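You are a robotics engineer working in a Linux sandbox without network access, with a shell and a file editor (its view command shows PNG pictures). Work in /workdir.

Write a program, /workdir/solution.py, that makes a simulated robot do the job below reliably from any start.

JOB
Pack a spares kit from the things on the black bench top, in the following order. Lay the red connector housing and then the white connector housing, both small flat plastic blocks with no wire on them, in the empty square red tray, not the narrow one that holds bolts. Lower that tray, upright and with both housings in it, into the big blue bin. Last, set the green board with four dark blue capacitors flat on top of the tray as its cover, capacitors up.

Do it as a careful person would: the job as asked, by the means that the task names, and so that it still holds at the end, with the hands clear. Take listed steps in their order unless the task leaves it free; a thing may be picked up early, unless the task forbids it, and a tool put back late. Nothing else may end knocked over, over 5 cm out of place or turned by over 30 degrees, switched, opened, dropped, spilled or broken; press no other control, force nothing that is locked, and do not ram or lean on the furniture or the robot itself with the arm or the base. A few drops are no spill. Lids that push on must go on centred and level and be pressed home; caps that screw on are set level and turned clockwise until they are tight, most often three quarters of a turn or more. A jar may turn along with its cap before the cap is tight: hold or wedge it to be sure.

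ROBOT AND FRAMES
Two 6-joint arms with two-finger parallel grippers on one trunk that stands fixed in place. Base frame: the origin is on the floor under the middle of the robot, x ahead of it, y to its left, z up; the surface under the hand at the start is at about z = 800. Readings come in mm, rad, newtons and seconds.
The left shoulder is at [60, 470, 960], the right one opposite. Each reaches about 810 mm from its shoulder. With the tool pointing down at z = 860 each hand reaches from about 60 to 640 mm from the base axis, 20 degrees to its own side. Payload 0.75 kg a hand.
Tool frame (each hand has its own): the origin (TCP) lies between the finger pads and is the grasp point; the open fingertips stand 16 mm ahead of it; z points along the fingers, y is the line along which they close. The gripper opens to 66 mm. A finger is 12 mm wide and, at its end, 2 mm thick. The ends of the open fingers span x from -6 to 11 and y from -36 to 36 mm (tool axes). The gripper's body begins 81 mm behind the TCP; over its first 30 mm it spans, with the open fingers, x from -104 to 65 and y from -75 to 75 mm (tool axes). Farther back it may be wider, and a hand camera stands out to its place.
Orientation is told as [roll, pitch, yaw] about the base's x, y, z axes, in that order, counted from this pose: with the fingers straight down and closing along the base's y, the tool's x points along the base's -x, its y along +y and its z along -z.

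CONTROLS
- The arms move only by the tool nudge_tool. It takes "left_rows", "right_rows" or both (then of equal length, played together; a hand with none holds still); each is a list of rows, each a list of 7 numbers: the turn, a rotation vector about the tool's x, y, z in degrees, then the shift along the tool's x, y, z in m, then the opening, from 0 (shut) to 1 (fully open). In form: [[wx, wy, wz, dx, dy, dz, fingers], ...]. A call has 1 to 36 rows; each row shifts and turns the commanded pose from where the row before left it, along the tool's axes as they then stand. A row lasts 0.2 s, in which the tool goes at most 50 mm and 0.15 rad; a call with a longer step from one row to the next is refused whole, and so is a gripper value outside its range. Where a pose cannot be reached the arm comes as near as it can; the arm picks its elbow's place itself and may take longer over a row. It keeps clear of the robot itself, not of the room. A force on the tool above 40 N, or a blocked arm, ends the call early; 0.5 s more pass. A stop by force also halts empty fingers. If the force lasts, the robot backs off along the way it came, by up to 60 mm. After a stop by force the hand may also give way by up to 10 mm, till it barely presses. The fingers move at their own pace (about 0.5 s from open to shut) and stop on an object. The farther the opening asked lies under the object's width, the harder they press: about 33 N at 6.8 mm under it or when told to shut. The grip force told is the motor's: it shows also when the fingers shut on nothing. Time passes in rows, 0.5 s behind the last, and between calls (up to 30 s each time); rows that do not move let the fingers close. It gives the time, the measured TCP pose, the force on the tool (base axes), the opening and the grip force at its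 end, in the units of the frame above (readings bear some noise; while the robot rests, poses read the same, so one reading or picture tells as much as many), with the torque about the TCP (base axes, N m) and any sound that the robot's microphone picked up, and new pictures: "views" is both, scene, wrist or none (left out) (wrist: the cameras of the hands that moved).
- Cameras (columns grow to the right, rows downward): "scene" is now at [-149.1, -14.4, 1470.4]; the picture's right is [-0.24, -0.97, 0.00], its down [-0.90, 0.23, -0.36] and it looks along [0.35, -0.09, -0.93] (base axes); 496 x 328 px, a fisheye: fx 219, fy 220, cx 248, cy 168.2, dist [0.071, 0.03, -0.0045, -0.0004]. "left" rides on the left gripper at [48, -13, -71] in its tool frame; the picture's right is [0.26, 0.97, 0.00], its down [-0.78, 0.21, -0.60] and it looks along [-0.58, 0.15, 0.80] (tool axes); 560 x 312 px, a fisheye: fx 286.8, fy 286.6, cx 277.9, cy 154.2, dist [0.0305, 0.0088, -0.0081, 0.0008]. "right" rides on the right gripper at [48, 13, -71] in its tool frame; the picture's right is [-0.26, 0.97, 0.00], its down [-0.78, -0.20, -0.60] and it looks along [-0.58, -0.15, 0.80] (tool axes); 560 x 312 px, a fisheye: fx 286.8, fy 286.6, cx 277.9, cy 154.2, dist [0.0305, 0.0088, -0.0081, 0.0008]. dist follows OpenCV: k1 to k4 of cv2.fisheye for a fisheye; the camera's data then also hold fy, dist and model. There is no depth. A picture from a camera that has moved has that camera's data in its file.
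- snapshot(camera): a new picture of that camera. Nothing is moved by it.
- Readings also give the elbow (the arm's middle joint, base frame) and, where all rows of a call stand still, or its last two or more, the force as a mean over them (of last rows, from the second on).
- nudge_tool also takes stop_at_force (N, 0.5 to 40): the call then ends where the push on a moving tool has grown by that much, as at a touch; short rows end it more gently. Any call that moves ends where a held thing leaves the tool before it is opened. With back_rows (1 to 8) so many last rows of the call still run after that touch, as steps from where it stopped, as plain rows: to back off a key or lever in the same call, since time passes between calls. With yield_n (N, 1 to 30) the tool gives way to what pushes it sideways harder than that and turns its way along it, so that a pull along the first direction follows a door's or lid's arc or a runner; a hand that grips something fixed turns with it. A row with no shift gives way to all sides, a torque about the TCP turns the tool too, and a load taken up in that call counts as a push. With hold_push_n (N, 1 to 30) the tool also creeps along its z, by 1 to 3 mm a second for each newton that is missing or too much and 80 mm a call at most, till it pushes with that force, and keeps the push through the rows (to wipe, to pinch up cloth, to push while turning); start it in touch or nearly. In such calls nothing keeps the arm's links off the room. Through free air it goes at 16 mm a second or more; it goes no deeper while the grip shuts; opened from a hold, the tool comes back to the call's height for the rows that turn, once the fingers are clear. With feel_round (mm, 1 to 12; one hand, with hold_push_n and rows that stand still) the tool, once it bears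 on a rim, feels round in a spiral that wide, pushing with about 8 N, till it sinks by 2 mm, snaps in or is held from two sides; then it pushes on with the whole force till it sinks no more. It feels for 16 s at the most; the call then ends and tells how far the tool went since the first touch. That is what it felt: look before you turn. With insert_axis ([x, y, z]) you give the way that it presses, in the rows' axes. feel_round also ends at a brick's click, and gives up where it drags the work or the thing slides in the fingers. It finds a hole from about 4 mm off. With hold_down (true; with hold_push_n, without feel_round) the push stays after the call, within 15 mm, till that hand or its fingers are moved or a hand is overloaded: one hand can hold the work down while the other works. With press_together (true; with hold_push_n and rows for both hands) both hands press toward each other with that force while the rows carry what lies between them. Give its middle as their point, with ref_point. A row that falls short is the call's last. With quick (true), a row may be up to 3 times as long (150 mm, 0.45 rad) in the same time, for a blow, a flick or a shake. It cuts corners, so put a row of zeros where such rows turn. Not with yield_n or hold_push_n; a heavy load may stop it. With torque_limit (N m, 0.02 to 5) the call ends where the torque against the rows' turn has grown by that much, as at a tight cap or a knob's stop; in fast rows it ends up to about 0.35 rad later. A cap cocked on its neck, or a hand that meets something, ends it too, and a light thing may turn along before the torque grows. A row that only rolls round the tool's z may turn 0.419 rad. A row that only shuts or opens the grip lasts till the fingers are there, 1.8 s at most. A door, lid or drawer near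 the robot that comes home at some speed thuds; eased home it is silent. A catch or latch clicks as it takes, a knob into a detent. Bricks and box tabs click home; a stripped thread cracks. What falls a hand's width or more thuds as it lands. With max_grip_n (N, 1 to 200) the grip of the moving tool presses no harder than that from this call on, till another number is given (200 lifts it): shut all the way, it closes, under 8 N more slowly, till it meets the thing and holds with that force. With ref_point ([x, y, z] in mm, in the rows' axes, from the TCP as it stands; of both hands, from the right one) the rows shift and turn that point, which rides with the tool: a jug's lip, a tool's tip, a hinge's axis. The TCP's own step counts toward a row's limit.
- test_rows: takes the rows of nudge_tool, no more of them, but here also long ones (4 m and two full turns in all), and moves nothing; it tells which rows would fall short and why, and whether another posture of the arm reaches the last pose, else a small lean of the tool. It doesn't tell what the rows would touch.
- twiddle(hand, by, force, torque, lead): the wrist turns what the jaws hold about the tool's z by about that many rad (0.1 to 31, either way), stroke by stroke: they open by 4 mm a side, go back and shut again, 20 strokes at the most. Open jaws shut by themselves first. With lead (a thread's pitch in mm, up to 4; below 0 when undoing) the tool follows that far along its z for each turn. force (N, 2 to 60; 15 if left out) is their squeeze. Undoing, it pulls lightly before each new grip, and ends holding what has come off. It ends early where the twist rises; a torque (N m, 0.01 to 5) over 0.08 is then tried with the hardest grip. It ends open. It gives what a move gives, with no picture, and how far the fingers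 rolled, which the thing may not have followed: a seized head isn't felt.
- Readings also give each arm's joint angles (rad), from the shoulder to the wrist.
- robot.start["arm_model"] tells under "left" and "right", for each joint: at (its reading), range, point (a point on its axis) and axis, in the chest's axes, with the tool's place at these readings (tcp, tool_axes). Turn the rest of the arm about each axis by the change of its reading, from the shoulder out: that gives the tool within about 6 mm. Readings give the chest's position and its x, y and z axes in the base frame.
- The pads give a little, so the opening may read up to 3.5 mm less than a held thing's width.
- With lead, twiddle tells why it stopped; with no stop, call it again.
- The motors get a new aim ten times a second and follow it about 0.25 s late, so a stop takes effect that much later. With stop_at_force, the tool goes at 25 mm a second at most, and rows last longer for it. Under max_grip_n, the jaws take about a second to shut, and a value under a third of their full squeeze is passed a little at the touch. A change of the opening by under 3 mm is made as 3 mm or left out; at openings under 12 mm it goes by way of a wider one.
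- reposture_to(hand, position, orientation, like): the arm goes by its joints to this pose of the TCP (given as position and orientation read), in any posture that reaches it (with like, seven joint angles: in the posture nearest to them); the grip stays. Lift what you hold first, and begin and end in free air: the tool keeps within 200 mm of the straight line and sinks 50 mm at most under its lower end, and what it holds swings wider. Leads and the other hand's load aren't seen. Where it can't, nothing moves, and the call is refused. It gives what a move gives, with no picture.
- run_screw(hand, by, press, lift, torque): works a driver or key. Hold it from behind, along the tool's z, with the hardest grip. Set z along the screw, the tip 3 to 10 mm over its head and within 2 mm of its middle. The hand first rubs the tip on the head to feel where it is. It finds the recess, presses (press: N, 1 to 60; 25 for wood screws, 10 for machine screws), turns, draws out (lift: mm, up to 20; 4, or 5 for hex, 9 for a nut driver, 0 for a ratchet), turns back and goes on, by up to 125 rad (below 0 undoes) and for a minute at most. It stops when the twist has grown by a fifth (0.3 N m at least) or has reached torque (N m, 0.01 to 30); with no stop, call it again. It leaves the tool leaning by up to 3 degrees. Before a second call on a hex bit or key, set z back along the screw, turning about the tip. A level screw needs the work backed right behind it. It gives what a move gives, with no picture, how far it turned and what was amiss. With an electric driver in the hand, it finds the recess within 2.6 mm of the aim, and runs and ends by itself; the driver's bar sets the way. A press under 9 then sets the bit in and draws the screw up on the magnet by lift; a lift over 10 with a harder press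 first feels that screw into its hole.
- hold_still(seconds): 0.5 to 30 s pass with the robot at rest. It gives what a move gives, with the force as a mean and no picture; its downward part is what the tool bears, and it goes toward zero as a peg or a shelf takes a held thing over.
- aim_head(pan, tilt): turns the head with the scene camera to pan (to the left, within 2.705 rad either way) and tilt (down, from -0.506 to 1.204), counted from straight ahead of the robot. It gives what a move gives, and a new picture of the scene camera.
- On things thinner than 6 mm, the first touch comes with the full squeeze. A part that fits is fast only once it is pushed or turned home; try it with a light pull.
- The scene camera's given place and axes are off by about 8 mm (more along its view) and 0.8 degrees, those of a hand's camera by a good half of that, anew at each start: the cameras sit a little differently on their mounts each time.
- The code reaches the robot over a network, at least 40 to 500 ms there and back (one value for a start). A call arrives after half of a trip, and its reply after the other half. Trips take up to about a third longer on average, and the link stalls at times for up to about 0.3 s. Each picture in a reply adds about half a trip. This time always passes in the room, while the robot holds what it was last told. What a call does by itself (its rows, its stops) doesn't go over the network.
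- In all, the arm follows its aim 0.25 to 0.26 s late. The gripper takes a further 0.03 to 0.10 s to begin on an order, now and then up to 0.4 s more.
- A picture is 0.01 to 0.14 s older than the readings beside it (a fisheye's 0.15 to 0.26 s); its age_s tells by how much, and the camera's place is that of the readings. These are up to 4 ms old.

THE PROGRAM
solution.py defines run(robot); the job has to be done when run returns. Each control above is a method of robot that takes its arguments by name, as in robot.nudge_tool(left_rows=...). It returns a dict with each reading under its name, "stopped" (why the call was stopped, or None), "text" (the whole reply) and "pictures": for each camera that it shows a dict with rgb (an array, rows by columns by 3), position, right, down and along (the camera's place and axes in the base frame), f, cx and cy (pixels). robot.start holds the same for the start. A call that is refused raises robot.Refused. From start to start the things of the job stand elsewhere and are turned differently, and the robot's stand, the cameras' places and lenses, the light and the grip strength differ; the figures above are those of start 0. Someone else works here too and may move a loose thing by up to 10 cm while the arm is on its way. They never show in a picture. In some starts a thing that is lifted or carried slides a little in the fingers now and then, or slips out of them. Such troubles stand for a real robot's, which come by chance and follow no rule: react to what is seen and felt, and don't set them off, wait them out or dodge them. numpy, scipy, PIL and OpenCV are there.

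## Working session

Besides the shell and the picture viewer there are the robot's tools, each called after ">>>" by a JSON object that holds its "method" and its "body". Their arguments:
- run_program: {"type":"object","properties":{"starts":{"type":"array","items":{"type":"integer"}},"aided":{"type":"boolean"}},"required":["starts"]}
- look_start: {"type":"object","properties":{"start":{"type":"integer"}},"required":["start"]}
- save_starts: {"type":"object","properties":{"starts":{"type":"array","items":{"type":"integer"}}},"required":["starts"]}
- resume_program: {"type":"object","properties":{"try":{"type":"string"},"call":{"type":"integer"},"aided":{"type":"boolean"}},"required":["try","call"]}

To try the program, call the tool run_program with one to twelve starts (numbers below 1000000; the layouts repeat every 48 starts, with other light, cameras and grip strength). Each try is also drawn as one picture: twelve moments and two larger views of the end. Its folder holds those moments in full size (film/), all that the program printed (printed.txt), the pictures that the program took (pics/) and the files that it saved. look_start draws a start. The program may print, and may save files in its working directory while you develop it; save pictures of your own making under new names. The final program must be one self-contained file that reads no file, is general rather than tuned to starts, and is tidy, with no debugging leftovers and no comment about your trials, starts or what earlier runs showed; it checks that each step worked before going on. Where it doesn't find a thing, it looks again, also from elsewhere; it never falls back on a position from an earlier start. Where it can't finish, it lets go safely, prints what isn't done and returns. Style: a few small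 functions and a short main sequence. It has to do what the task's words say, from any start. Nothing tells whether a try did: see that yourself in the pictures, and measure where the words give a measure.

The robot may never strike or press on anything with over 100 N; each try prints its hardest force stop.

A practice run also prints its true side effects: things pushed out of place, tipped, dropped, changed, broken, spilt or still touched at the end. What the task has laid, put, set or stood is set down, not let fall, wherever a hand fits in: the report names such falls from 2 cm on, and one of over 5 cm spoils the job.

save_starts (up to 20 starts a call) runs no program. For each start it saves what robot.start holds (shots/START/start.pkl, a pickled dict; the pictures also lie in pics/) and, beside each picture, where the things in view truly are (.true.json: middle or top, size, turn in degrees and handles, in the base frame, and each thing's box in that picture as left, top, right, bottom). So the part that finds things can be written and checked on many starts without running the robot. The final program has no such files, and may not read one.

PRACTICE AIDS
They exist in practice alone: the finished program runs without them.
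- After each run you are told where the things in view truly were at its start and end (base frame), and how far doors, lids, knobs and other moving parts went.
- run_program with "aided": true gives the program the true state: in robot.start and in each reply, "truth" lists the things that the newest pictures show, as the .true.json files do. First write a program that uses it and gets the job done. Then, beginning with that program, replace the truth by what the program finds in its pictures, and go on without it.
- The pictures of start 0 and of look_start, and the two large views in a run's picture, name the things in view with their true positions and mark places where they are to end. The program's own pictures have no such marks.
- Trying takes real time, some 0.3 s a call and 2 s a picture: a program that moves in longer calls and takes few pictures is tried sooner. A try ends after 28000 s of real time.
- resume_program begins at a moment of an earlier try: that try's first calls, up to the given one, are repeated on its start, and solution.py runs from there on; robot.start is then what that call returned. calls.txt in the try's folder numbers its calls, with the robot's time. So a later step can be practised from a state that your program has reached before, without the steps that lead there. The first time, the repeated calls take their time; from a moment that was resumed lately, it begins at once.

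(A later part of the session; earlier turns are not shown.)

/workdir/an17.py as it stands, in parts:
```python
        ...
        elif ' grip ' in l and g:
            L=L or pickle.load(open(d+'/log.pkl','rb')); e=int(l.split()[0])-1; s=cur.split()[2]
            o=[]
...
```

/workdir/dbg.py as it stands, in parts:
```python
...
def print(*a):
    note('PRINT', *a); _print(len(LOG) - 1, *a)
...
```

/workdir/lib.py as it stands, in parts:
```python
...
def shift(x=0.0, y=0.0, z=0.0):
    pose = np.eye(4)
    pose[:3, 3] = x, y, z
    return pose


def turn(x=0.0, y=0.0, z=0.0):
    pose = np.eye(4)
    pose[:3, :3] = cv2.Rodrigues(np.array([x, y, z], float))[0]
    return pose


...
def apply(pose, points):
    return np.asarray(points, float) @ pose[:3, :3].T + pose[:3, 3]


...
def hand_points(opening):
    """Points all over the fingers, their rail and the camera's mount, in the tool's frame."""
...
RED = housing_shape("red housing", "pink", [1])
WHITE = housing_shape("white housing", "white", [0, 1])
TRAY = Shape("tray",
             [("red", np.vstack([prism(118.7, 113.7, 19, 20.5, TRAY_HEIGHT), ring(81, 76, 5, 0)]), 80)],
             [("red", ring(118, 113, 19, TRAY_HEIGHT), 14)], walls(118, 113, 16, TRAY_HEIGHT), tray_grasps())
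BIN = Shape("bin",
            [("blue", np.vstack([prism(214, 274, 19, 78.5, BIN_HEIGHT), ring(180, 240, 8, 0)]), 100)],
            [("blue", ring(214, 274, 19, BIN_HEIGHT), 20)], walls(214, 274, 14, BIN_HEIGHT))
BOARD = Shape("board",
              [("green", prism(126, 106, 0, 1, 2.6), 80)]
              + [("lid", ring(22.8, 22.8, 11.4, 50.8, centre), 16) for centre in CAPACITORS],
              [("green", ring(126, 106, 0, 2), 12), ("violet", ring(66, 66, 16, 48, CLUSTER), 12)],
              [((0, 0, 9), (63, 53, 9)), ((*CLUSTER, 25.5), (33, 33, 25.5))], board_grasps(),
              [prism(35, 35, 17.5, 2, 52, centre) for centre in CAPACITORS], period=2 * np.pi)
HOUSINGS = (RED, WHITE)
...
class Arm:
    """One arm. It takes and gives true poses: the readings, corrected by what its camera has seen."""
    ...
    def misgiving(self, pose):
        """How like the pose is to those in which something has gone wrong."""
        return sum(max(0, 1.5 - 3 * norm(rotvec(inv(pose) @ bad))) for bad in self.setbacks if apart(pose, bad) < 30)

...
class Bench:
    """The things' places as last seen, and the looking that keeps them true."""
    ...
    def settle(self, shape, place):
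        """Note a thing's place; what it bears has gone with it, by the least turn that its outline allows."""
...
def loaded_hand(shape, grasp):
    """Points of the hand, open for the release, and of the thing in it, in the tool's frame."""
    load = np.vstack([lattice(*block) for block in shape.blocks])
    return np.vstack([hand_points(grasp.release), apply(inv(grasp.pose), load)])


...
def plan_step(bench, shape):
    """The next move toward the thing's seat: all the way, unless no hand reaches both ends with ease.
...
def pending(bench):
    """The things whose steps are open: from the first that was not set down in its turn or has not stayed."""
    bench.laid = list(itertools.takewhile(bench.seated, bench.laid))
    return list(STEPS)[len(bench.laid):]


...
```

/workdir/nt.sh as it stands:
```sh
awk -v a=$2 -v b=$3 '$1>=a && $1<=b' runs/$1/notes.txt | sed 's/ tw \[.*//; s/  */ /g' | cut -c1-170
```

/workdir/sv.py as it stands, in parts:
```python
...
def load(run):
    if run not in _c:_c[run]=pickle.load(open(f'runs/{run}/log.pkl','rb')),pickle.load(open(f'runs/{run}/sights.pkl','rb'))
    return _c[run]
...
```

>>> {"method": "run_program", "body": {"starts": [105,106,107,109,111,112,113,114], "aided": true}}

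```text
start 105: the program ran to its end; ended at 284 s after 183 calls; force stops 0; side effects: none; picture: runs/029_start105/film.png
truly, at the start (base frame, mm): connector housing middle [309.0, 149.0, 804.0], turned 60.0 degrees; red connector tray top [484.0, -14.0, 803.0], turned 14.0 degrees; connector housing middle [336.0, -63.0, 804.0], turned 84.0 degrees; red connector tray middle [484.0, -14.0, 811.0], turned 14.0 degrees; blue rework bin middle [477.0, -284.0, 840.0], turned 60.0 degrees; capacitor board middle [417.0, 242.0, 825.0], turned -46.0 degrees; hex bolt middle [595.0, 245.0, 808.0], turned -109.0 degrees; hex bolt middle [610.0, 225.0, 808.0], turned -74.0 degrees
truly, at the end (base frame, mm): red connector tray top [510.0, -301.0, 807.0], turned -29.0 degrees; red connector tray middle [510.0, -301.0, 815.0], turned -29.0 degrees; blue rework bin middle [477.0, -284.0, 840.0], turned 60.0 degrees; capacitor board middle [510.0, -301.0, 851.0], turned -29.0 degrees; first spare panel lamp wire connector middle [310.0, -688.0, 1009.0], turned -117.0 degrees; first spare panel lamp twisted wires middle [307.0, -722.0, 1002.0]; first spare panel arc force wire connector middle [327.0, -735.0, 1054.0], turned -136.0 degrees; first spare panel arc force twisted wires middle [315.0, -750.0, 1018.0]; first spare panel current twisted wires middle [281.0, -766.0, 1015.0]; front panel middle [280.0, -762.0, 905.0], turned -90.0 degrees; bare chassis fan rotor middle [484.0, -726.0, 923.0], turned to -0.0 degrees (shut 0.0, open 360.0); first spare panel meter twisted wires middle [340.0, -810.0, 1044.0]; hand brush middle [310.0, 820.0, 839.0], turned -86.0 degrees; bare chassis breaker toggle middle [485.0, -701.0, 838.0], turned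 to -25.0 degrees (shut -25.0, open 25.0); brass nut middle [590.0, 230.0, 807.0], turned -80.0 degrees; hex bolt middle [595.0, 245.0, 808.0], turned -109.0 degrees
truly, parts that move: bare chassis fan rotor turns from 0 (shut) to 360 (open) degrees: -0 at the start, -0 to -0 on the way, -0 at the end; right pallet stop turns from 0 (shut) to 175 (open) degrees: -0 at the start, -0 to -0 on the way, -0 at the end; driver bit slides from 0 (shut) to 3 (open) mm: 0 at the start, 0 to 0 on the way, 0 at the end; bare chassis breaker toggle turns from -25 (shut) to 25 (open) degrees: -25 at the start, -25 to -25 on the way, -25 at the end; left pallet stop turns from 0 (shut) to 175 (open) degrees: -0 at the start, -0 to -0 on the way, -0 at the end; fan rotor turns from 0 (shut) to 360 (open) degrees: -0 at the start, -0 to -0 on the way, -0 at the end; breaker toggle turns from -25 (shut) to 25 (open) degrees: -25 at the start, -25 to -25 on the way, -25 at the end; coupler sleeve slides from 0 (shut) to 4 (open) mm: -0 at the start, -0 to -0 on the way, -0 at the end

start 106: the program ran to its end; ended at 365 s after 226 calls; force stops 0; side effects: none; picture: runs/029_start106/film.png
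truly, at the start (base frame, mm): connector housing middle [304.0, 68.0, 804.0], turned -152.0 degrees; red connector tray top [435.0, 41.0, 803.0], turned 68.0 degrees; connector housing middle [219.0, -98.0, 804.0], turned -18.0 degrees; red connector tray middle [435.0, 41.0, 811.0], turned 68.0 degrees; blue rework bin middle [472.0, -327.0, 840.0], turned -150.0 degrees; capacitor board middle [362.0, 358.0, 825.0], turned 72.0 degrees; brass nut middle [540.0, 280.0, 807.0], turned -80.0 degrees; hex bolt middle [545.0, 295.0, 808.0], turned -109.0 degrees; hex bolt middle [560.0, 275.0, 808.0], turned -74.0 degrees; red bolt tray middle [569.0, 288.0, 811.0], turned -91.0 degrees
truly, at the end (base frame, mm): red connector tray middle [448.0, -291.0, 815.0], turned 122.0 degrees; blue rework bin middle [472.0, -327.0, 840.0], turned -150.0 degrees; capacitor board middle [446.0, -289.0, 851.0], turned 123.0 degrees; first spare panel lamp wire connector middle [260.0, -638.0, 1009.0], turned -117.0 degrees; first spare panel lamp twisted wires middle [257.0, -672.0, 1002.0]; first spare panel arc force wire connector middle [277.0, -685.0, 1054.0], turned -136.0 degrees; first spare panel arc force twisted wires middle [265.0, -700.0, 1018.0]; first spare panel current twisted wires middle [231.0, -716.0, 1015.0]; bare chassis fan rotor middle [434.0, -676.0, 923.0], turned to -0.0 degrees (shut 0.0, open 360.0); front panel middle [230.0, -712.0, 905.0], turned -90.0 degrees; first spare panel meter twisted wires middle [290.0, -760.0, 1044.0]; brass nut middle [540.0, 280.0, 807.0], turned -80.0 degrees; hex bolt middle [545.0, 295.0, 808.0], turned -109.0 degrees; brass nut middle [569.0, 303.0, 807.0], turned 172.0 degrees; hex bolt middle [560.0, 275.0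, 808.0], turned -74.0 degrees; red bolt tray middle [569.0, 288.0, 811.0], turned -91.0 degrees
truly, parts that move: bare chassis fan rotor turns from 0 (shut) to 360 (open) degrees: -0 at the start, -0 to -0 on the way, -0 at the end; right pallet stop turns from 0 (shut) to 175 (open) degrees: -0 at the start, -0 to -0 on the way, -0 at the end; bare chassis breaker toggle turns from -25 (shut) to 25 (open) degrees: -25 at the start, -25 to -25 on the way, -25 at the end; driver bit slides from 0 (shut) to 3 (open) mm: 0 at the start, 0 to 0 on the way, 0 at the end; left pallet stop turns from 0 (shut) to 175 (open) degrees: -0 at the start, -0 to -0 on the way, -0 at the end; driver direction switch turns from 0 (shut) to 90 (open) degrees: 0 at the start, 0 to 0 on the way, 0 at the end; coupler sleeve slides from 0 (shut) to 4 (open) mm: -0 at the start, -0 to -0 on the way, -0 at the end; current knob turns from -135 (shut) to 135 (open) degrees: 0 at the start, 0 to 0 on the way, 0 at the end
176 Trying again: the fingers missed the board.

start 107: the program ran to its end; ended at 433 s after 266 calls; force stops 0; side effects: none; picture: runs/029_start107/film.png
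truly, at the start (base frame, mm): connector housing middle [277.0, 137.0, 804.0], turned 0.0 degrees; red connector tray top [466.0, 97.0, 803.0], turned 115.0 degrees; connector housing middle [248.0, 102.0, 804.0], turned -114.0 degrees; red connector tray middle [466.0, 97.0, 811.0], turned 115.0 degrees; blue rework bin middle [419.0, -182.0, 840.0], turned 82.0 degrees; capacitor board middle [340.0, 279.0, 825.0], turned 53.0 degrees; brass nut middle [540.0, 280.0, 807.0], turned -80.0 degrees; hex bolt middle [545.0, 295.0, 808.0], turned -109.0 degrees; hex bolt middle [560.0, 275.0, 808.0], turned -74.0 degrees; red bolt tray middle [569.0, 288.0, 811.0], turned -91.0 degrees; brass nut middle [569.0, 303.0, 807.0], turned 172.0 degrees; hex bolt middle [580.0, 296.0, 808.0], turned 155.0 degrees; hex bolt middle [595.0, 285.0, 808.0], turned 149.0 degrees; red lead middle [689.0, 146.0, 817.0]; sleeved lead middle [697.0, 119.0, 814.0]; spare black air screwdriver middle [634.0, 426.0, 821.0], turned 0.0 degrees
truly, at the end (base frame, mm): connector housing middle [450.0, -196.0, 812.0], turned -95.0 degrees; red connector tray top [449.0, -179.0, 807.0], turned -96.0 degrees; connector housing middle [452.0, -160.0, 812.0], turned 98.0 degrees; red connector tray middle [449.0, -179.0, 815.0], turned -96.0 degrees; blue rework bin middle [419.0, -182.0, 840.0], turned 82.0 degrees; capacitor board middle [448.0, -177.0, 851.0], turned 86.0 degrees; first spare panel lamp wire connector middle [260.0, -638.0, 1009.0], turned -117.0 degrees; first spare panel lamp twisted wires middle [257.0, -672.0, 1002.0]; first spare panel arc force wire connector middle [278.0, -685.0, 1054.0], turned -136.0 degrees; first spare panel arc force twisted wires middle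 [265.0, -699.0, 1018.0]; first spare panel current twisted wires middle [231.0, -716.0, 1015.0]; bare chassis fan rotor middle [434.0, -676.0, 923.0], turned to -0.0 degrees (shut 0.0, open 360.0); front panel middle [230.0, -712.0, 905.0], turned -90.0 degrees; first spare panel meter twisted wires middle [290.0, -760.0, 1044.0]; bare chassis breaker toggle middle [435.0, -651.0, 838.0], turned to -25.0 degrees (shut -25.0, open 25.0); brass nut middle [540.0, 280.0, 807.0], turned -80.0 degrees
truly, parts that move: driver bit slides from 0 (shut) to 3 (open) mm: 0 at the start, 0 to 0 on the way, 0 at the end; right pallet stop turns from 0 (shut) to 175 (open) degrees: -0 at the start, -0 to -0 on the way, -0 at the end; current knob turns from -135 (shut) to 135 (open) degrees: 0 at the start, 0 to 0 on the way, 0 at the end; bare chassis fan rotor turns from 0 (shut) to 360 (open) degrees: -0 at the start, -0 to -0 on the way, -0 at the end; bare chassis breaker toggle turns from -25 (shut) to 25 (open) degrees: -25 at the start, -25 to -25 on the way, -25 at the end; left pallet stop turns from 0 (shut) to 175 (open) degrees: -0 at the start, -0 to -0 on the way, -0 at the end; driver direction switch turns from 0 (shut) to 90 (open) degrees: 0 at the start, 0 to 0 on the way, 0 at the end; coupler sleeve slides from 0 (shut) to 4 (open) mm: -0 at the start, -0 to -0 on the way, -0 at the end
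184 Trying again: the board is not where it was.

start 109: the program ran to its end; ended at 246 s after 174 calls; force stops 0; side effects: none; picture: runs/029_start109/film.png
truly, at the start (base frame, mm): connector housing middle [347.0, -106.0, 804.0], turned -105.0 degrees; red connector tray top [445.0, -30.0, 803.0], turned -90.0 degrees; connector housing middle [432.0, -127.0, 804.0], turned -13.0 degrees; red connector tray middle [445.0, -30.0, 811.0], turned -90.0 degrees; blue rework bin middle [355.0, -306.0, 840.0], turned 174.0 degrees; capacitor board middle [465.0, 121.0, 825.0], turned -18.0 degrees; brass nut middle [540.0, 230.0, 807.0], turned -80.0 degrees; hex bolt middle [545.0, 245.0, 808.0], turned -109.0 degrees; hex bolt middle [560.0, 225.0, 808.0], turned -74.0 degrees; red bolt tray middle [569.0, 238.0, 811.0], turned -91.0 degrees; driver bit middle [694.0, -164.0, 818.0], slid to 0.0 (shut 0.0, open 3.0); brass nut middle [569.0, 253.0, 807.0], turned 172.0 degrees; hex bolt middle [580.0, 246.0, 808.0], turned 155.0 degrees; current knob middle [787.0, -246.0, 960.0], turned to 0.0 degrees (shut -135.0, open 135.0); hex bolt middle [595.0, 235.0, 808.0], turned 149.0 degrees; right pallet stop middle [708.0, -367.0, 800.0], turned to -0.0 degrees (shut 0.0, open 175.0)
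truly, at the end (base frame, mm): red connector tray middle [352.0, -341.0, 815.0], turned 175.0 degrees; blue rework bin middle [355.0, -306.0, 840.0], turned 174.0 degrees; capacitor board middle [354.0, -340.0, 851.0], turned -3.0 degrees; first spare panel lamp wire connector middle [260.0, -688.0, 1009.0], turned -117.0 degrees; first spare panel lamp twisted wires middle [257.0, -722.0, 1002.0]; first spare panel arc force twisted wires middle [265.0, -749.0, 1018.0]; first spare panel current twisted wires middle [231.0, -766.0, 1015.0]; bare chassis fan rotor middle [434.0, -726.0, 923.0], turned to -0.0 degrees (shut 0.0, open 360.0); front panel middle [230.0, -762.0, 905.0], turned -90.0 degrees; first spare panel meter twisted wires middle [290.0, -810.0, 1044.0]; hand brush middle [260.0, 820.0, 839.0], turned -86.0 degrees; red bolt tray middle [569.0, 238.0, 811.0], turned -91.0 degrees; spare black air screwdriver middle [634.0, 376.0, 821.0], turned 0.0 degrees
truly, parts that move: driver bit slides from 0 (shut) to 3 (open) mm: 0 at the start, 0 to 0 on the way, 0 at the end; current knob turns from -135 (shut) to 135 (open) degrees: 0 at the start, 0 to 0 on the way, 0 at the end; right pallet stop turns from 0 (shut) to 175 (open) degrees: -0 at the start, -0 to -0 on the way, -0 at the end; bare chassis fan rotor turns from 0 (shut) to 360 (open) degrees: -0 at the start, -0 to -0 on the way, -0 at the end; left pallet stop turns from 0 (shut) to 175 (open) degrees: -0 at the start, -0 to -0 on the way, -0 at the end; bare chassis breaker toggle turns from -25 (shut) to 25 (open) degrees: -25 at the start, -25 to -25 on the way, -25 at the end; driver direction switch turns from 0 (shut) to 90 (open) degrees: 0 at the start, 0 to 0 on the way, 0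 at the end; breaker toggle turns from -25 (shut) to 25 (open) degrees: -25 at the start, -25 to -25 on the way, -25 at the end

start 111: the program ran to its end; ended at 355 s after 203 calls; force stops 0; side effects: none; picture: runs/029_start111/film.png
truly, at the start (base frame, mm): connector housing middle [360.0, 32.0, 804.0], turned 143.0 degrees; red connector tray top [472.0, -85.0, 803.0], turned 143.0 degrees; connector housing middle [361.0, -141.0, 804.0], turned -124.0 degrees; red connector tray middle [472.0, -85.0, 811.0], turned 143.0 degrees; blue rework bin middle [351.0, -401.0, 840.0], turned 166.0 degrees; capacitor board middle [299.0, 124.0, 825.0], turned -10.0 degrees; first spare panel lamp wire connector middle [260.0, -688.0, 1009.0], turned -117.0 degrees; first spare panel lamp twisted wires middle [257.0, -722.0, 1002.0]; first spare panel arc force twisted wires middle [265.0, -750.0, 1018.0]; bare chassis fan rotor middle [434.0, -726.0, 923.0], turned to -0.0 degrees (shut 0.0, open 360.0); brass nut middle [540.0, 230.0, 807.0], turned -80.0 degrees; first spare panel current twisted wires middle [231.0, -766.0, 1015.0]; sleeved lead connector middle [612.0, 89.0, 803.0], turned 162.0 degrees; hex bolt middle [545.0, 245.0, 808.0], turned -109.0 degrees; hex bolt middle [560.0, 225.0, 808.0], turned -74.0 degrees; spade terminal middle [608.0, 162.0, 803.0], turned 134.0 degrees
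truly, at the end (base frame, mm): red connector tray top [338.0, -440.0, 807.0], turned 76.0 degrees; red connector tray middle [338.0, -440.0, 815.0], turned 76.0 degrees; blue rework bin middle [351.0, -401.0, 840.0], turned 166.0 degrees; capacitor board middle [338.0, -440.0, 851.0], turned 77.0 degrees; first spare panel lamp wire connector middle [260.0, -688.0, 1009.0], turned -117.0 degrees; first spare panel lamp twisted wires middle [257.0, -722.0, 1002.0]; first spare panel arc force twisted wires middle [265.0, -750.0, 1018.0]; first spare panel current twisted wires middle [231.0, -766.0, 1015.0]; bare chassis fan rotor middle [434.0, -726.0, 923.0], turned to -0.0 degrees (shut 0.0, open 360.0); front panel middle [230.0, -762.0, 905.0], turned -90.0 degrees; hex bolt middle [545.0, 245.0, 808.0], turned -109.0 degrees; first spare panel meter twisted wires middle [290.0, -810.0, 1044.0]; brass nut middle [569.0, 253.0, 807.0], turned 172.0 degrees; hex bolt middle [560.0, 225.0, 808.0], turned -74.0 degrees; red bolt tray middle [569.0, 238.0, 811.0], turned -91.0 degrees; hex bolt middle [580.0, 246.0, 808.0], turned 155.0 degrees
truly, parts that move: bare chassis fan rotor turns from 0 (shut) to 360 (open) degrees: -0 at the start, -0 to -0 on the way, -0 at the end; bare chassis breaker toggle turns from -25 (shut) to 25 (open) degrees: -25 at the start, -25 to -25 on the way, -25 at the end; driver bit slides from 0 (shut) to 3 (open) mm: 0 at the start, 0 to 0 on the way, 0 at the end; current knob turns from -135 (shut) to 135 (open) degrees: 0 at the start, 0 to 0 on the way, 0 at the end; right pallet stop turns from 0 (shut) to 175 (open) degrees: -0 at the start, -0 to -0 on the way, -0 at the end; driver direction switch turns from 0 (shut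) to 90 (open) degrees: 0 at the start, 0 to 0 on the way, 0 at the end
156 Trying again: the right arm stopped short: stopped in row 7 (right hand): the held thing left the tool; the commanded pose is now the measured one.

start 112: the program ran to its end; ended at 330 s after 187 calls; force stops 0; side effects: none; picture: runs/029_start112/film.png
truly, at the start (base frame, mm): connector housing middle [413.0, 171.0, 804.0], turned -40.0 degrees; red connector tray top [411.0, -29.0, 803.0], turned 15.0 degrees; connector housing middle [212.0, 65.0, 804.0], turned -110.0 degrees; red connector tray middle [411.0, -29.0, 811.0], turned 15.0 degrees; blue rework bin middle [412.0, -369.0, 840.0], turned 8.0 degrees; capacitor board middle [245.0, 204.0, 825.0], turned -1.0 degrees; bare chassis fan rotor middle [434.0, -676.0, 923.0], turned to -0.0 degrees (shut 0.0, open 360.0); first spare panel arc force twisted wires middle [265.0, -699.0, 1018.0]; bare chassis breaker toggle middle [435.0, -651.0, 838.0], turned to -25.0 degrees (shut -25.0, open 25.0); first spare panel current twisted wires middle [231.0, -716.0, 1015.0]; first spare panel meter twisted wires middle [290.0, -760.0, 1044.0]; bare chassis middle [428.0, -810.0, 910.0], turned -90.0 degrees; front panel middle [230.0, -712.0, 905.0], turned -90.0 degrees; red air valve middle [586.0, -800.0, 987.0], turned to -0.0 degrees (shut 0.0, open 90.0); brass nut middle [540.0, 280.0, 807.0], turned -80.0 degrees; hex bolt middle [545.0, 295.0, 808.0], turned -109.0 degrees
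truly, at the end (base frame, mm): red connector tray top [416.0, -411.0, 807.0], turned -82.0 degrees; red connector tray middle [416.0, -411.0, 815.0], turned -82.0 degrees; blue rework bin middle [412.0, -369.0, 840.0], turned 8.0 degrees; capacitor board middle [417.0, -411.0, 851.0], turned -82.0 degrees; first spare panel lamp wire connector middle [260.0, -638.0, 1009.0], turned -117.0 degrees; first spare panel lamp twisted wires middle [257.0, -672.0, 1002.0]; first spare panel arc force wire connector middle [278.0, -685.0, 1054.0], turned -136.0 degrees; first spare panel arc force twisted wires middle [265.0, -699.0, 1018.0]; first spare panel current twisted wires middle [231.0, -716.0, 1015.0]; bare chassis fan rotor middle [434.0, -676.0, 923.0], turned to -0.0 degrees (shut 0.0, open 360.0); front panel middle [230.0, -712.0, 905.0], turned -90.0 degrees; first spare panel meter twisted wires middle [290.0, -760.0, 1044.0]; hex bolt middle [545.0, 295.0, 808.0], turned -109.0 degrees; brass nut middle [569.0, 303.0, 807.0], turned 172.0 degrees; hex bolt middle [560.0, 275.0, 808.0], turned -74.0 degrees; red bolt tray middle [569.0, 288.0, 811.0], turned -91.0 degrees
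truly, parts that move: bare chassis fan rotor turns from 0 (shut) to 360 (open) degrees: -0 at the start, -0 to -0 on the way, -0 at the end; bare chassis breaker toggle turns from -25 (shut) to 25 (open) degrees: -25 at the start, -25 to -25 on the way, -25 at the end; red air valve turns from 0 (shut) to 90 (open) degrees: -0 at the start, -0 to -0 on the way, -0 at the end; driver bit slides from 0 (shut) to 3 (open) mm: 0 at the start, 0 to 0 on the way, 0 at the end; left pallet stop turns from 0 (shut) to 175 (open) degrees: -0 at the start, -0 to -0 on the way, -0 at the end; right pallet stop turns from 0 (shut) to 175 (open) degrees: -0 at the start, -0 to -0 on the way, -0 at the end; driver direction switch turns from 0 (shut) to 90 (open) degrees: 0 at the start, 0 to 0 on the way, 0 at the end; coupler sleeve slides from 0 (shut) to 4 (open) mm: -0 at the start, -0 to -0 on the way, -0 at the end

start 113: the program ran to its end; ended at 502 s after 319 calls; force stops 0; side effects: none; picture: runs/029_start113/film.png
truly, at the start (base frame, mm): connector housing middle [348.0, 100.0, 804.0], turned 119.0 degrees; red connector tray top [511.0, 39.0, 803.0], turned -83.0 degrees; connector housing middle [413.0, 19.0, 804.0], turned 143.0 degrees; red connector tray middle [511.0, 39.0, 811.0], turned -83.0 degrees; blue rework bin middle [433.0, -371.0, 840.0], turned -93.0 degrees; capacitor board middle [391.0, 245.0, 825.0], turned -74.0 degrees
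truly, at the end (base frame, mm): red connector tray middle [397.0, -366.0, 815.0], turned -5.0 degrees; blue rework bin middle [433.0, -371.0, 840.0], turned -93.0 degrees; capacitor board middle [397.0, -366.0, 851.0], turned -4.0 degrees; first spare panel lamp wire connector middle [310.0, -688.0, 1009.0], turned -117.0 degrees; first spare panel lamp twisted wires middle [307.0, -722.0, 1002.0]; first spare panel arc force wire connector middle [328.0, -735.0, 1054.0], turned -136.0 degrees; first spare panel arc force twisted wires middle [315.0, -749.0, 1018.0]; first spare panel current twisted wires middle [281.0, -766.0, 1015.0]; front panel middle [280.0, -762.0, 905.0], turned -90.0 degrees; bare chassis fan rotor middle [484.0, -726.0, 923.0], turned to -0.0 degrees (shut 0.0, open 360.0); first spare panel meter twisted wires middle [340.0, -810.0, 1044.0]; hand brush middle [310.0, 820.0, 839.0], turned -86.0 degrees; bare chassis breaker toggle middle [485.0, -701.0, 838.0], turned to -25.0 degrees (shut -25.0, open 25.0)
truly, parts that move: bare chassis fan rotor turns from 0 (shut) to 360 (open) degrees: -0 at the start, -0 to -0 on the way, -0 at the end; bare chassis breaker toggle turns from -25 (shut) to 25 (open) degrees: -25 at the start, -25 to -25 on the way, -25 at the end; driver bit slides from 0 (shut) to 3 (open) mm: 0 at the start, 0 to 0 on the way, 0 at the end; left pallet stop turns from 0 (shut) to 175 (open) degrees: -0 at the start, -0 to -0 on the way, -0 at the end; right pallet stop turns from 0 (shut) to 175 (open) degrees: -0 at the start, -0 to -0 on the way, -0 at the end; coupler sleeve slides from 0 (shut) to 4 (open) mm: -0 at the start, -0 to -0 on the way, -0 at the end; breaker toggle turns from -25 (shut) to 25 (open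) degrees: -25 at the start, -25 to -25 on the way, -25 at the end; driver direction switch turns from 0 (shut) to 90 (open) degrees: 0 at the start, 0 to 0 on the way, 0 at the end
104 Trying again: the right arm stopped short: stopped in row 7 (right hand): the held thing left the tool; the commanded pose is now the measured one.
150 Trying again: the tray does not come down.
232 Trying again: the left arm stopped short: stopped in row 9 (left hand): the held thing left the tool; the commanded pose is now the measured one.

start 114: the program ran to its end; ended at 491 s after 301 calls; force stops 0; side effects: none; picture: runs/029_start114/film.png
truly, at the start (base frame, mm): connector housing middle [428.0, 106.0, 804.0], turned -14.0 degrees; red connector tray top [456.0, -6.0, 803.0], turned 172.0 degrees; connector housing middle [230.0, -100.0, 804.0], turned 88.0 degrees; red connector tray middle [456.0, -6.0, 811.0], turned 172.0 degrees; blue rework bin middle [436.0, -201.0, 840.0], turned 82.0 degrees; capacitor board middle [267.0, 132.0, 825.0], turned 108.0 degrees; brass nut middle [540.0, 280.0, 807.0], turned -80.0 degrees; hex bolt middle [545.0, 295.0, 808.0], turned -109.0 degrees; hex bolt middle [560.0, 275.0, 808.0], turned -74.0 degrees; red bolt tray middle [569.0, 288.0, 811.0], turned -91.0 degrees
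truly, at the end (base frame, mm): connector housing middle [393.0, -165.0, 812.0], turned 16.0 degrees; red connector tray top [401.0, -192.0, 807.0], turned -8.0 degrees; connector housing middle [414.0, -199.0, 812.0], turned -90.0 degrees; red connector tray middle [401.0, -192.0, 815.0], turned -8.0 degrees; blue rework bin middle [436.0, -201.0, 840.0], turned 82.0 degrees; capacitor board middle [401.0, -194.0, 851.0], turned -7.0 degrees; first spare panel lamp wire connector middle [260.0, -638.0, 1009.0], turned -117.0 degrees; first spare panel lamp twisted wires middle [257.0, -672.0, 1002.0]; first spare panel arc force wire connector middle [277.0, -685.0, 1054.0], turned -136.0 degrees; first spare panel arc force twisted wires middle [265.0, -700.0, 1018.0]; first spare panel current twisted wires middle [231.0, -716.0, 1015.0]; bare chassis fan rotor middle [434.0, -676.0, 923.0], turned to -0.0 degrees (shut 0.0, open 360.0); front panel middle [230.0, -712.0, 905.0], turned -90.0 degrees; first spare panel meter twisted wires middle [290.0, -760.0, 1044.0]; bare chassis breaker toggle middle [435.0, -651.0, 838.0], turned to -25.0 degrees (shut -25.0, open 25.0); brass nut middle [540.0, 280.0, 807.0], turned -80.0 degrees
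truly, parts that move: bare chassis fan rotor turns from 0 (shut) to 360 (open) degrees: -0 at the start, -0 to -0 on the way, -0 at the end; bare chassis breaker toggle turns from -25 (shut) to 25 (open) degrees: -25 at the start, -25 to -25 on the way, -25 at the end; driver bit slides from 0 (shut) to 3 (open) mm: 0 at the start, 0 to 0 on the way, 0 at the end; right pallet stop turns from 0 (shut) to 175 (open) degrees: -0 at the start, -0 to -0 on the way, -0 at the end; current knob turns from -135 (shut) to 135 (open) degrees: 0 at the start, 0 to 0 on the way, 0 at the end; fan rotor turns from 0 (shut) to 360 (open) degrees: -0 at the start, -0 to -0 on the way, -0 at the end; driver direction switch turns from 0 (shut) to 90 (open) degrees: 0 at the start, 0 to 0 on the way, 0 at the end
102 Trying again: the right arm stopped short: stopped in row 7 (right hand): the held thing left the tool; the commanded pose is now the measured one.
152 Trying again: the left arm stopped short: stopped in row 3 (left hand): the held thing left the tool; the commanded pose is now the measured one.
184 Trying again: the left arm stopped short: stopped in row 5 (left hand): the held thing left the tool; the commanded pose is now the measured one.
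252 Trying again: the right arm stopped short: stopped in row 7 (right hand): the held thing left the tool; the commanded pose is now the measured one.
```

```bash
cd /workdir && cat > fin.py <<'E'
"""fin.py PREFIX: last true state of the things in aided runs"""
import pickle,glob,sys,numpy as np
for d in sorted(glob.glob('runs/'+sys.argv[1]+'_*'),key=lambda d:int(d.split('start')[1])):
    L=pickle.load(open(d+'/log.pkl','rb'))
    def last(name,n=1,also=None):
        for i in range(len(L)-1,-1,-1):
            tr=L[i][2].get('truth',[]); T=[t for t in tr if t['name']==name and 'centre' in t]
            if len(T)>=n and (not also or any(t['name']==also and 'centre' in t for t in tr)): return i,T,tr
    i,H,tr=last('connector housing',2,'red connector tray'); t0=[t for t in tr if t['name']=='red connector tray' and 'centre' in t][0]
    _,(T,),_=last('red connector tray'); _,(B,),_=last('capacitor board')
    print(d[5:],'housings@%d/%d'%(i,len(L)),[(round(float(np.hypot(*np.subtract(h['centre'],t0['centre'])[:2]))),h['centre'][2],h['tilt']) for h in H],'tray',T['centre'][2],T['tilt'],'board off',np.subtract(B['centre'],T['centre']).round(),B['tilt'],round((B['yaw']-T['yaw']+90)%180-90))
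E
python3 fin.py 029; sh nt.sh 029_start106 165 200 | grep -v "bin r130"; echo; sh nt.sh 029_start113 128 160
```

```text
029_start105 housings@161/184 [(21, 812.0, 0), (21, 812.0, 0)] tray 815.0 0 board off [ 0.  0. 36.] 0 0
029_start106 housings@199/227 [(16, 815.0, 90), (15, 812.0, 0)] tray 815.0 0 board off [-2.  2. 36.] 0 1
029_start107 housings@266/267 [(17, 812.0, 0), (19, 812.0, 0)] tray 815.0 0 board off [-1.  2. 36.] 0 2
029_start109 housings@160/175 [(13, 812.0, 0), (16, 812.0, 0)] tray 815.0 0 board off [ 2.  1. 36.] 0 2
029_start111 housings@175/204 [(20, 812.0, 0), (18, 812.0, 0)] tray 815.0 0 board off [ 0.  0. 36.] 0 1
029_start112 housings@161/188 [(13, 812.0, 0), (18, 812.0, 0)] tray 815.0 0 board off [ 1.  0. 36.] 0 0
029_start113 housings@292/320 [(19, 812.0, 0), (20, 812.0, 0)] tray 815.0 0 board off [ 0.  0. 36.] 0 1
029_start114 housings@301/302 [(28, 812.0, 0), (15, 812.0, 0)] tray 815.0 0 board off [ 0. -2. 36.] 0 1
166 sight r board r0 first 0.95/0.54 best 0.95/0.54 at [293.1 14.9 798.7] yaw 88.4 tilt 0.2 moved 5.5 err [ 3.1 -3.1] -0.6
170 sight r board r0 first 0.92/0.53 best 0.92/0.53 at [293.2 15.1 798.7] yaw 88.2 tilt 0.2 moved 0.2 err [ 3.2 -2.9] -0.8
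174 lower r from [ 0.2 -2.7 38.8] to [-0. -0.3 0.8] lead [-1.4 3.1 3. ] calls 4 stretch 521
175 grip 0 gap 0.0 force 17.8
176 grip 66.0 gap 66.0 force 0.0
176 PRINT Trying again: the fingers missed the board.
182 sight l board r130 first 0.13/0.88 best 0.96/0.80 at [352. 77.2 800. ] yaw 92.0 tilt 0.0 moved 87.1 err [4. 2.2] 2.0
184 sight l board r130 first 0.97/0.88 best 0.97/0.88 at [353.7 76.4 800. ] yaw 91.9 tilt 0.0 moved 1.8 err [5.7 1.4] 1.9
187 sight r tray r130 first 1.00/1.00 best 1.00/1.00 at [ 447.7 -289.4 804. ] yaw 121.4 tilt 0.0 moved 0.6 err [-0.3 1.6] -0.6
188 sight r red h r130 first 0.70/1.00 best 0.72/1.00 at [ 469.6 -285.9 805.3] yaw 22.8 tilt 0.1 moved 0.9 err [5.6 3.1] -4.2
189 sight r white r130 first 1.00/1.00 best 1.00/1.00 at [ 437.8 -278.9 807.7] yaw 123.1 tilt 0.1 moved 0.2 err [-0.2 1.1] 1.1
192 sight l board r130 first 0.98/0.86 best 0.98/0.86 at [354. 76.3 800. ] yaw 91.9 tilt 0.0 moved 0.3 err [6. 1.3] 1.9
196 sight r tray r0 first 1.00/0.51 best 1.00/0.51 at [ 448.4 -293.1 804.3] yaw 121.1 tilt 0.1 moved 3.8 err [ 0.4 -2.1] -0.9
196 PICK right board grasp [8] lean 10 open 66.0 t 321.6
200 sight r board r0 first 0.99/0.53 best 0.99/0.53 at [348.8 69.8 799.2] yaw 90.4 tilt 0.7 moved 8.3 err [ 0.8 -5.2] 0.4

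128 grip 13.0 gap 12.8 force 0.1
129 lower r from [-1. -0.6 2.8] to [-1.1 -0.8 0.6] lead [1.2 3.3 7.9] calls 1 stretch 563
130 grip 0 gap 2.6 force 8.2
133 carry underside [83, 103, 104] lead [ 1.6 -0.8 20.4] gap 2.6
134 mismatch 0.02
135 carry underside [106] lead [-0.7 -1.6 17.9] gap 2.6
139 lower r from [-0.6 0.5 25.3] to [-0.3 0.4 14.2] lead [ 0.8 -1.2 3.9] calls 3 stretch 477
142 carry underside [103, 112, 112] lead [ 0.1 3.6 11.8] gap 3.2
147 lower r from [-0.5 -3.1 22.7] to [1.6 1.6 8.5] lead [-3.8 1.5 4. ] calls 4 stretch 563
148 grip 24 gap 23.4 force 0.0
150 grip 24 gap 23.4 force 0.1
150 PRINT Trying again: the tray does not come down.
152 sight r bin r130 first 1.00/0.53 best 1.00/0.53 at [ 434.7 -375.1 800. ] yaw 86.1 tilt 0.0 moved 0.4 err [ 1.7 -4.1] -0.9
155 sight l tray r130 first 1.00/0.95 best 1.00/0.95 at [515.7 40.4 800. ] yaw 99.6 tilt 0.0 moved 11.1 err [0.7 2.4] -0.4
156 sight l red h r130 first 0.78/1.00 best 0.78/1.00 at [534.6 32.5 802.7] yaw 60.1 tilt 0.0 moved 0.8 err [1.6 1.5] 6.1
157 sight l white r130 first 1.00/1.00 best 1.00/1.00 at [519.1 59.8 802.4] yaw 90.0 tilt 0.0 moved 0.8 err [1.1 1.8] -2.0
159 sight l tray r130 first 1.00/0.91 best 1.00/0.91 at [515.9 40.1 800. ] yaw 99.2 tilt 0.0 moved 0.4 err [0.9 2.1] -0.8
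159 PICK left tray grasp [21] lean 24 open 26 t 244.9
```

```bash
cd /workdir && cat > an20.py <<'E'
"""an20.py PREFIX...: when do housings get tilted"""
import pickle,glob,sys,numpy as np
n=0
for d in sorted(sum([glob.glob('runs/'+p+'*') for p in sys.argv[1:]],[])):
    try: L=pickle.load(open(d+'/log.pkl','rb'))
    except Exception: continue
    n+=1; out=[]; prev=0
    for i,(nm,k,r) in enumerate(L):
        H=[t for t in r.get('truth',[]) if t['name']=='connector housing' and 'centre' in t]
        if not H: continue
        m=max(min(h['tilt'],180-h['tilt']) for h in H)
        if m>45 and not out: out.append((i,[(h['centre'],h['tilt']) for h in H if 45<h['tilt']<135]))
    if out: print(d[5:],out)
print(n)
E
python3 an20.py 019 020 021 022 023 026 029; sh nt.sh 029_start106 28 62 | cut -c1-140
```

```text
022_start78 [(100, [([509.0, -7.0, 811.0], 90)])]
023_start22 [(291, [([321.0, -342.0, 815.0], 90)])]
026_start22 [(140, [([338.0, 71.0, 811.0], 90), ([351.0, 54.0, 811.0], 90)])]
029_start106 [(76, [([446.0, 29.0, 811.0], 90)])]
30
 29 sight l red h r130 first 0.97/1.00 best 0.97/1.00 at [307.8 70.7 801.4] yaw 28.0 tilt 0.1 moved 7.1 err [3.8 2.7] -0.0
 32 sight r white r130 first 0.30/1.00 best 1.00/1.00 at [ 219.5 -101.6 799.3] yaw 162.8 tilt 0.0 moved 11.1 err [ 0.5 -3.6] 0.8
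 35 sight l red h r130 first 1.00/1.00 best 1.00/1.00 at [308.3 69.3 799.6] yaw 29.5 tilt 0.0 moved 1.5 err [4.3 1.3] 1.5
 35 PICK left red housing grasp [3] lean 24 open 34 t 67.4
 38 sight l red h r0 first 1.00/1.00 best 1.00/1.00 at [308.7 68.4 803. ] yaw 29.4 tilt 0.1 moved 0.9 err [4.7 0.4] 1.4
 40 lower l from [-1.1 2.7 22. ] to [-0.5 0.4 -0.3] lead [ 2.5 -5.4 4.9] calls 2 stretch 482
 41 grip 0 gap 13.0 force 23.2
 43 carry underside [42, 43] lead [ 4.1 -3.5 22.6] gap 13.0
 44 mismatch 0.03
 45 sight l tray r0 first 0.91/0.68 best 0.91/0.68 at [435.6 40.2 799.2] yaw 69.9 tilt 0.5 moved 3.0 err [ 0.6 -0.8] 1.9
 46 carry underside [58] lead [ 5.3 -3.2 8.2] gap 13.0
 54 lower l from [-3.1 1.1 25.3] to [ 3.2 -2.1 2.7] lead [ 2.2 -0.4 4. ] calls 7 stretch 506
 55 grip 22 gap 22.0 force 0.0
 58 sight l tray r130 first 1.00/0.97 best 1.00/0.97 at [438. 43. 800.] yaw 70.0 tilt 0.0 moved 3.7 err [3. 2.] 2.0
 59 sight l red h r130 first 0.82/1.00 best 0.82/1.00 at [449.3 25.1 801.8] yaw -35.6 tilt 0.1 moved 4.8 err [4.3 1.1] 1.4
 62 sight r white r130 first 1.00/1.00 best 1.00/1.00 at [ 219.2 -101.9 799.3] yaw 162.6 tilt 0.0 moved 0.4 err [ 0.2 -3.9] 0.6
 62 PICK right white housing grasp [5] lean 34 open 34 t 109.7
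```

```bash
cd /workdir && sh nt.sh 029_start106 62 86 | cut -c1-140; cat tr.py | head -20; python3 tr.py 029_start106 70 79 'connector housing'; sh nt.sh 022_start78 92 102 | cut -c1-140
```

```text
 62 sight r white r130 first 1.00/1.00 best 1.00/1.00 at [ 219.2 -101.9 799.3] yaw 162.6 tilt 0.0 moved 0.4 err [ 0.2 -3.9] 0.6
 62 PICK right white housing grasp [5] lean 34 open 34 t 109.7
 65 sight r white r0 first 1.00/1.00 best 1.00/1.00 at [219.4 -97.5 803.4] yaw 161.4 tilt 0.1 moved 4.4 err [0.4 0.5] -0.6
 67 lower r from [-0.4 -5.2 21.3] to [-1.4 -1.9 -0.2] lead [2.2 5.7 4.2] calls 2 stretch 421
 68 grip 0 gap 13.0 force 22.9
 70 carry underside [46, 56] lead [4.6 2.9 9.6] gap 13.0
 71 mismatch 0.05
 72 sight r tray r0 first 1.00/0.44 best 1.00/0.44 at [437.9 35.4 801.2] yaw 68.0 tilt 0.4 moved 7.6 err [ 2.9 -5.6] 0.0
 73 carry underside [56] lead [2.7 6.7 9.9] gap 13.0
 77 lower r from [-0.1 -2.6 24. ] to [-0.3 1.5 1.2] lead [1.2 3.2 6.2] calls 3 stretch 527
 78 grip 22 gap 22.0 force 0.0
 82 sight l tray r130 first 1.00/1.00 best 1.00/1.00 at [438.7 43.2 800. ] yaw 70.0 tilt 0.0 moved 7.9 err [3.7 2.2] 2.0
 83 sight l red h r130 first 0.65/1.00 best 0.97/1.00 at [451.4 30.2 802.1] yaw -26.5 tilt 0.1 moved 5.1 err [5.4 1.2] -0.5
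 84 sight l white r130 first 1.00/1.00 best 1.00/1.00 at [440.1 58. 804.8] yaw 70.5 tilt 0.1 moved 4.6 err [3.1 3. ] 1.5
 86 sight l tray r130 first 1.00/1.00 best 1.00/1.00 at [438.7 43.3 800. ] yaw 70.1 tilt 0.0 moved 0.1 err [3.7 2.3] 2.1
 86 PICK right tray grasp [30] lean 21 open 26 t 149.6
import pickle,sys
L=pickle.load(open(f'runs/{sys.argv[1]}/log.pkl','rb'))
a,b=int(sys.argv[2]),int(sys.argv[3]); names=sys.argv[4:]
last=None
for i,(n,k,r) in enumerate(L):
    T=[(t['name'][:5],[round(c) for c in t['centre']],round(t['yaw']),t.get('tilt')) for t in r.get('truth',[]) if 'centre' in t and any(m in t['name'] for m in names)]
    if T!=last and a<=i<=b: print(i,*T)
    last=T
70 ('conne', [445, 24, 808], 143, 0) ('conne', [415, 8, 861], -109, 2)
73 ('conne', [445, 24, 808], 143, 0) ('conne', [436, 46, 861], -112, 2)
74 ('conne', [445, 24, 808], 143, 0) ('conne', [438, 51, 832], -111, 2)
75 ('conne', [445, 24, 808], 143, 0) ('conne', [436, 51, 818], -111, 2)
76 ('conne', [446, 29, 811], 154, 90) ('conne', [437, 54, 810], -111, 2)
77 ('conne', [446, 29, 811], 154, 90) ('conne', [437, 55, 809], -111, 2)
78 ('conne', [446, 29, 811], 154, 90) ('conne', [437, 55, 808], -111, 0)
 92 sight r tray r130 first 1.00/0.95 best 1.00/0.95 at [513.3 -7.1 800. ] yaw 32.5 tilt 0.0 moved 0.4 err [0.3 0.9] 0.5
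 92 PICK right tray grasp [35] lean 21 open 26 t 172.1
 95 sight r tray r0 first 1.00/0.53 best 1.00/0.53 at [510.8 -4.4 799.9] yaw 32.3 tilt 0.4 moved 3.7 err [-2.2 3.6] 0.3
 98 lower r from [ 1.2 -4. 33.5] to [-0.6 0.6 0.4] lead [4.2 4.9 7.4] calls 3 stretch 529
 99 grip 0 gap 2.2 force 13.6
100 carry underside [89] lead [0. 0. 0.] gap 0.0
101 grip 24 gap 23.9 force 0.1
101 PRINT Trying again: the right arm stopped short: stopped in row 7 (right hand): the held thing left the tool; the commanded pose is now 
```

```bash
cd /workdir && cat t_plan2.py; ls shots | wc -l
```

```text
from lib import *
import pickle,json,glob,time,sys
np.set_printoptions(suppress=True,precision=0)
for s in map(int,sys.argv[1:]):
    st=pickle.load(open(f'shots/{s}/start.pkl','rb'))
    T=json.load(open(glob.glob(f'shots/{s}/pics/*scene.true.json')[0]))
    class R:start=st
    arms=[Arm(R,'left'),Arm(R,'right')];b=Bench(R,arms)
    T=T if isinstance(T,list) else T['things']
    def P(t):return shift(*t['centre'][:2],800)@turn(z=np.radians(t['yaw']))
    g=lambda n:[t for t in T if t['name']==n and 'centre' in t]
    try:
        h=g('connector housing')
        b.places={BIN:P(g('blue rework bin')[0]),TRAY:P(g('red connector tray')[0]),BOARD:P(g('capacitor board')[0]),RED:P(h[0]),WHITE:P(h[1])}
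    except IndexError:print(s,'missing');continue
    b.front=min(p[0,3]-q.size[1]/3 for q,p in b.places.items())
    o=[];t0=time.time()
    for _ in range(9):
        if not pending(b):break
        sh=pending(b)[0];p=d=plan_move(b,sh,b.places[sh],seats(b,sh));r=None
        if d.effort>5: r=plan_aside(b,sh); p=min(d,r,key=lambda p:p.effort)
        if p.effort==np.inf:o.append('NOPLAN '+sh.name);break
        o.append('%s %.1f%s'%(sh.name[:2],d.effort,'' if r is None else '/%.1f'%r.effort))
        b.settle(sh,p.goal)
    print(s,'%.0fs'%(time.time()-t0),' | '.join(o),flush=True)
32
```

```bash
cd /workdir && cat > t_plan3.py <<'E'
"""t_plan3.py VARIANT starts: room and strain of the planned moves"""
import lib
from lib import *
import pickle,json,glob,time,sys
V=sys.argv[1]
def eff(bench, arm, tool, points, leaving_out):
    strain = arm.strain(tool)
    room = bench.room(apply(tool, points), leaving_out) if strain < 1 else 0
    return 3 * strain ** 16 + eval(V) + arm.misgiving(tool) if room > 2 else np.inf
code=compile(V,'v','eval')
def eff(bench, arm, tool, points, leaving_out):
    strain = arm.strain(tool)
    room = bench.room(apply(tool, points), leaving_out) if strain < 1 else 0
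    return 3 * strain ** 16 + eval(code) if room > 2 else np.inf
lib.effort=eff
for s in map(int,sys.argv[2:]):
    st=pickle.load(open(f'shots/{s}/start.pkl','rb'))
    T=json.load(open(glob.glob(f'shots/{s}/pics/*scene.true.json')[0]))
    class R:start=st
    arms=[Arm(R,'left'),Arm(R,'right')];b=Bench(R,arms)
    T=T if isinstance(T,list) else T['things']
    def P(t):return shift(*t['centre'][:2],800)@turn(z=np.radians(t['yaw']))
    g=lambda n:[t for t in T if t['name']==n and 'centre' in t]
    try:
        h=g('connector housing')
        b.places={BIN:P(g('blue rework bin')[0]),TRAY:P(g('red connector tray')[0]),BOARD:P(g('capacitor board')[0]),RED:P(h[0]),WHITE:P(h[1])}
    except IndexError:continue
    b.front=min(p[0,3]-q.size[1]/3 for q,p in b.places.items()); b.find=lambda sh:b.places[sh]
    o=[];t0=time.time()
    for _ in range(9):
        if not pending(b):break
        sh=pending(b)[0];p=plan_step(b,sh)
        if p.effort==np.inf:o.append('NOPLAN '+sh.name);break
        t1=b.places[sh]@p.grasp.pose; t2=p.goal@p.grasp.pose
        r1=b.room(apply(t1,hand_points(p.grasp.opening)),[sh]); r2=b.room(apply(t2,loaded_hand(sh,p.grasp)),[sh] if sh in HOUSINGS else [sh,TRAY,*HOUSINGS])
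        o.append('%s%s %d/%d %d'%(sh.name[0].upper(),'a'*p.aside,min(r1,30),min(r2,30),100*max(p.arm.strain(t1),p.arm.strain(t2))))
        b.settle(sh,p.goal)
        if not p.aside:b.laid.append(sh)
    print(s,' | '.join(o),flush=True)
E
(python3 t_plan3.py '6/room' $(seq 0 31) > p1.txt &  python3 t_plan3.py '(7/room)**2' $(seq 0 31) > p2.txt; wait); paste p1.txt p2.txt | tr -d '|' | column -t -s$'\t' | cut -c1-190
```

```text
bash: column: command not found
```

```bash
cd /workdir && cat > cmp.py <<'E'
import sys,numpy as np,collections
for f in sys.argv[1:]:
    D=collections.defaultdict(list)
    for l in open(f):
        for p in l.split(' ',1)[1].split('|'):
            w=p.split()
            if w[0]=='NOPLAN': print('NOPLAN',l); continue
            D[w[0]].append([*map(int,w[1].split('/')),int(w[2])])
    print(f)
    for k in sorted(D):
        a=np.array(D[k]); print('  %-2s n=%2d take'%(k,len(a)),np.sort(a[:,0])[:5],'set',np.sort(a[:,1])[:8],'med',np.median(a[:,1]),'strain',np.sort(a[:,2])[-5:])
E
python3 cmp.py p1.txt p2.txt
```

```text
p1.txt
  B  n=32 take [30 30 30 30 30] set [21 21 21 21 21 21 21 21] med 21.5 strain [95 95 96 96 99]
  Ba n=32 take [27 27 30 30 30] set [30 30 30 30 30 30 30 30] med 30.0 strain [96 96 97 98 98]
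  R  n=32 take [ 9  9 10 11 13] set [5 6 6 8 8 8 8 8] med 10.5 strain [95 95 95 96 98]
  Ra n= 1 take [30] set [30] med 30.0 strain [90]
  T  n=32 take [3 3 4 5 6] set [6 6 6 6 6 6 6 6] med 6.0 strain [97 98 98 98 99]
  Ta n= 5 take [14 14 14 15 21] set [30 30 30 30 30] med 30.0 strain [80 81 89 90 94]
  W  n=32 take [ 2  5  6  8 10] set [2 2 3 3 4 4 4 4] med 5.5 strain [95 97 97 97 98]
p2.txt
  B  n=32 take [16 30 30 30 30] set [21 21 21 21 21 21 21 21] med 22.0 strain [95 95 96 96 96]
  Ba n=32 take [27 27 30 30 30] set [30 30 30 30 30 30 30 30] med 30.0 strain [96 96 97 98 98]
  R  n=32 take [ 9  9 10 11 12] set [8 8 8 8 8 8 8 8] med 11.0 strain [94 94 95 95 98]
  Ra n= 1 take [30] set [30] med 30.0 strain [90]
  T  n=32 take [4 4 4 5 6] set [6 6 6 6 6 6 6 6] med 7.0 strain [97 98 98 98 99]
  Ta n= 5 take [14 14 14 21 21] set [30 30 30 30 30] med 30.0 strain [80 81 89 90 94]
  W  n=32 take [ 4  5  6  8 10] set [4 4 4 4 4 4 4 5] med 6.0 strain [97 97 97 98 98]
  Wa n= 1 take [12] set [30] med 30.0 strain [87]
```

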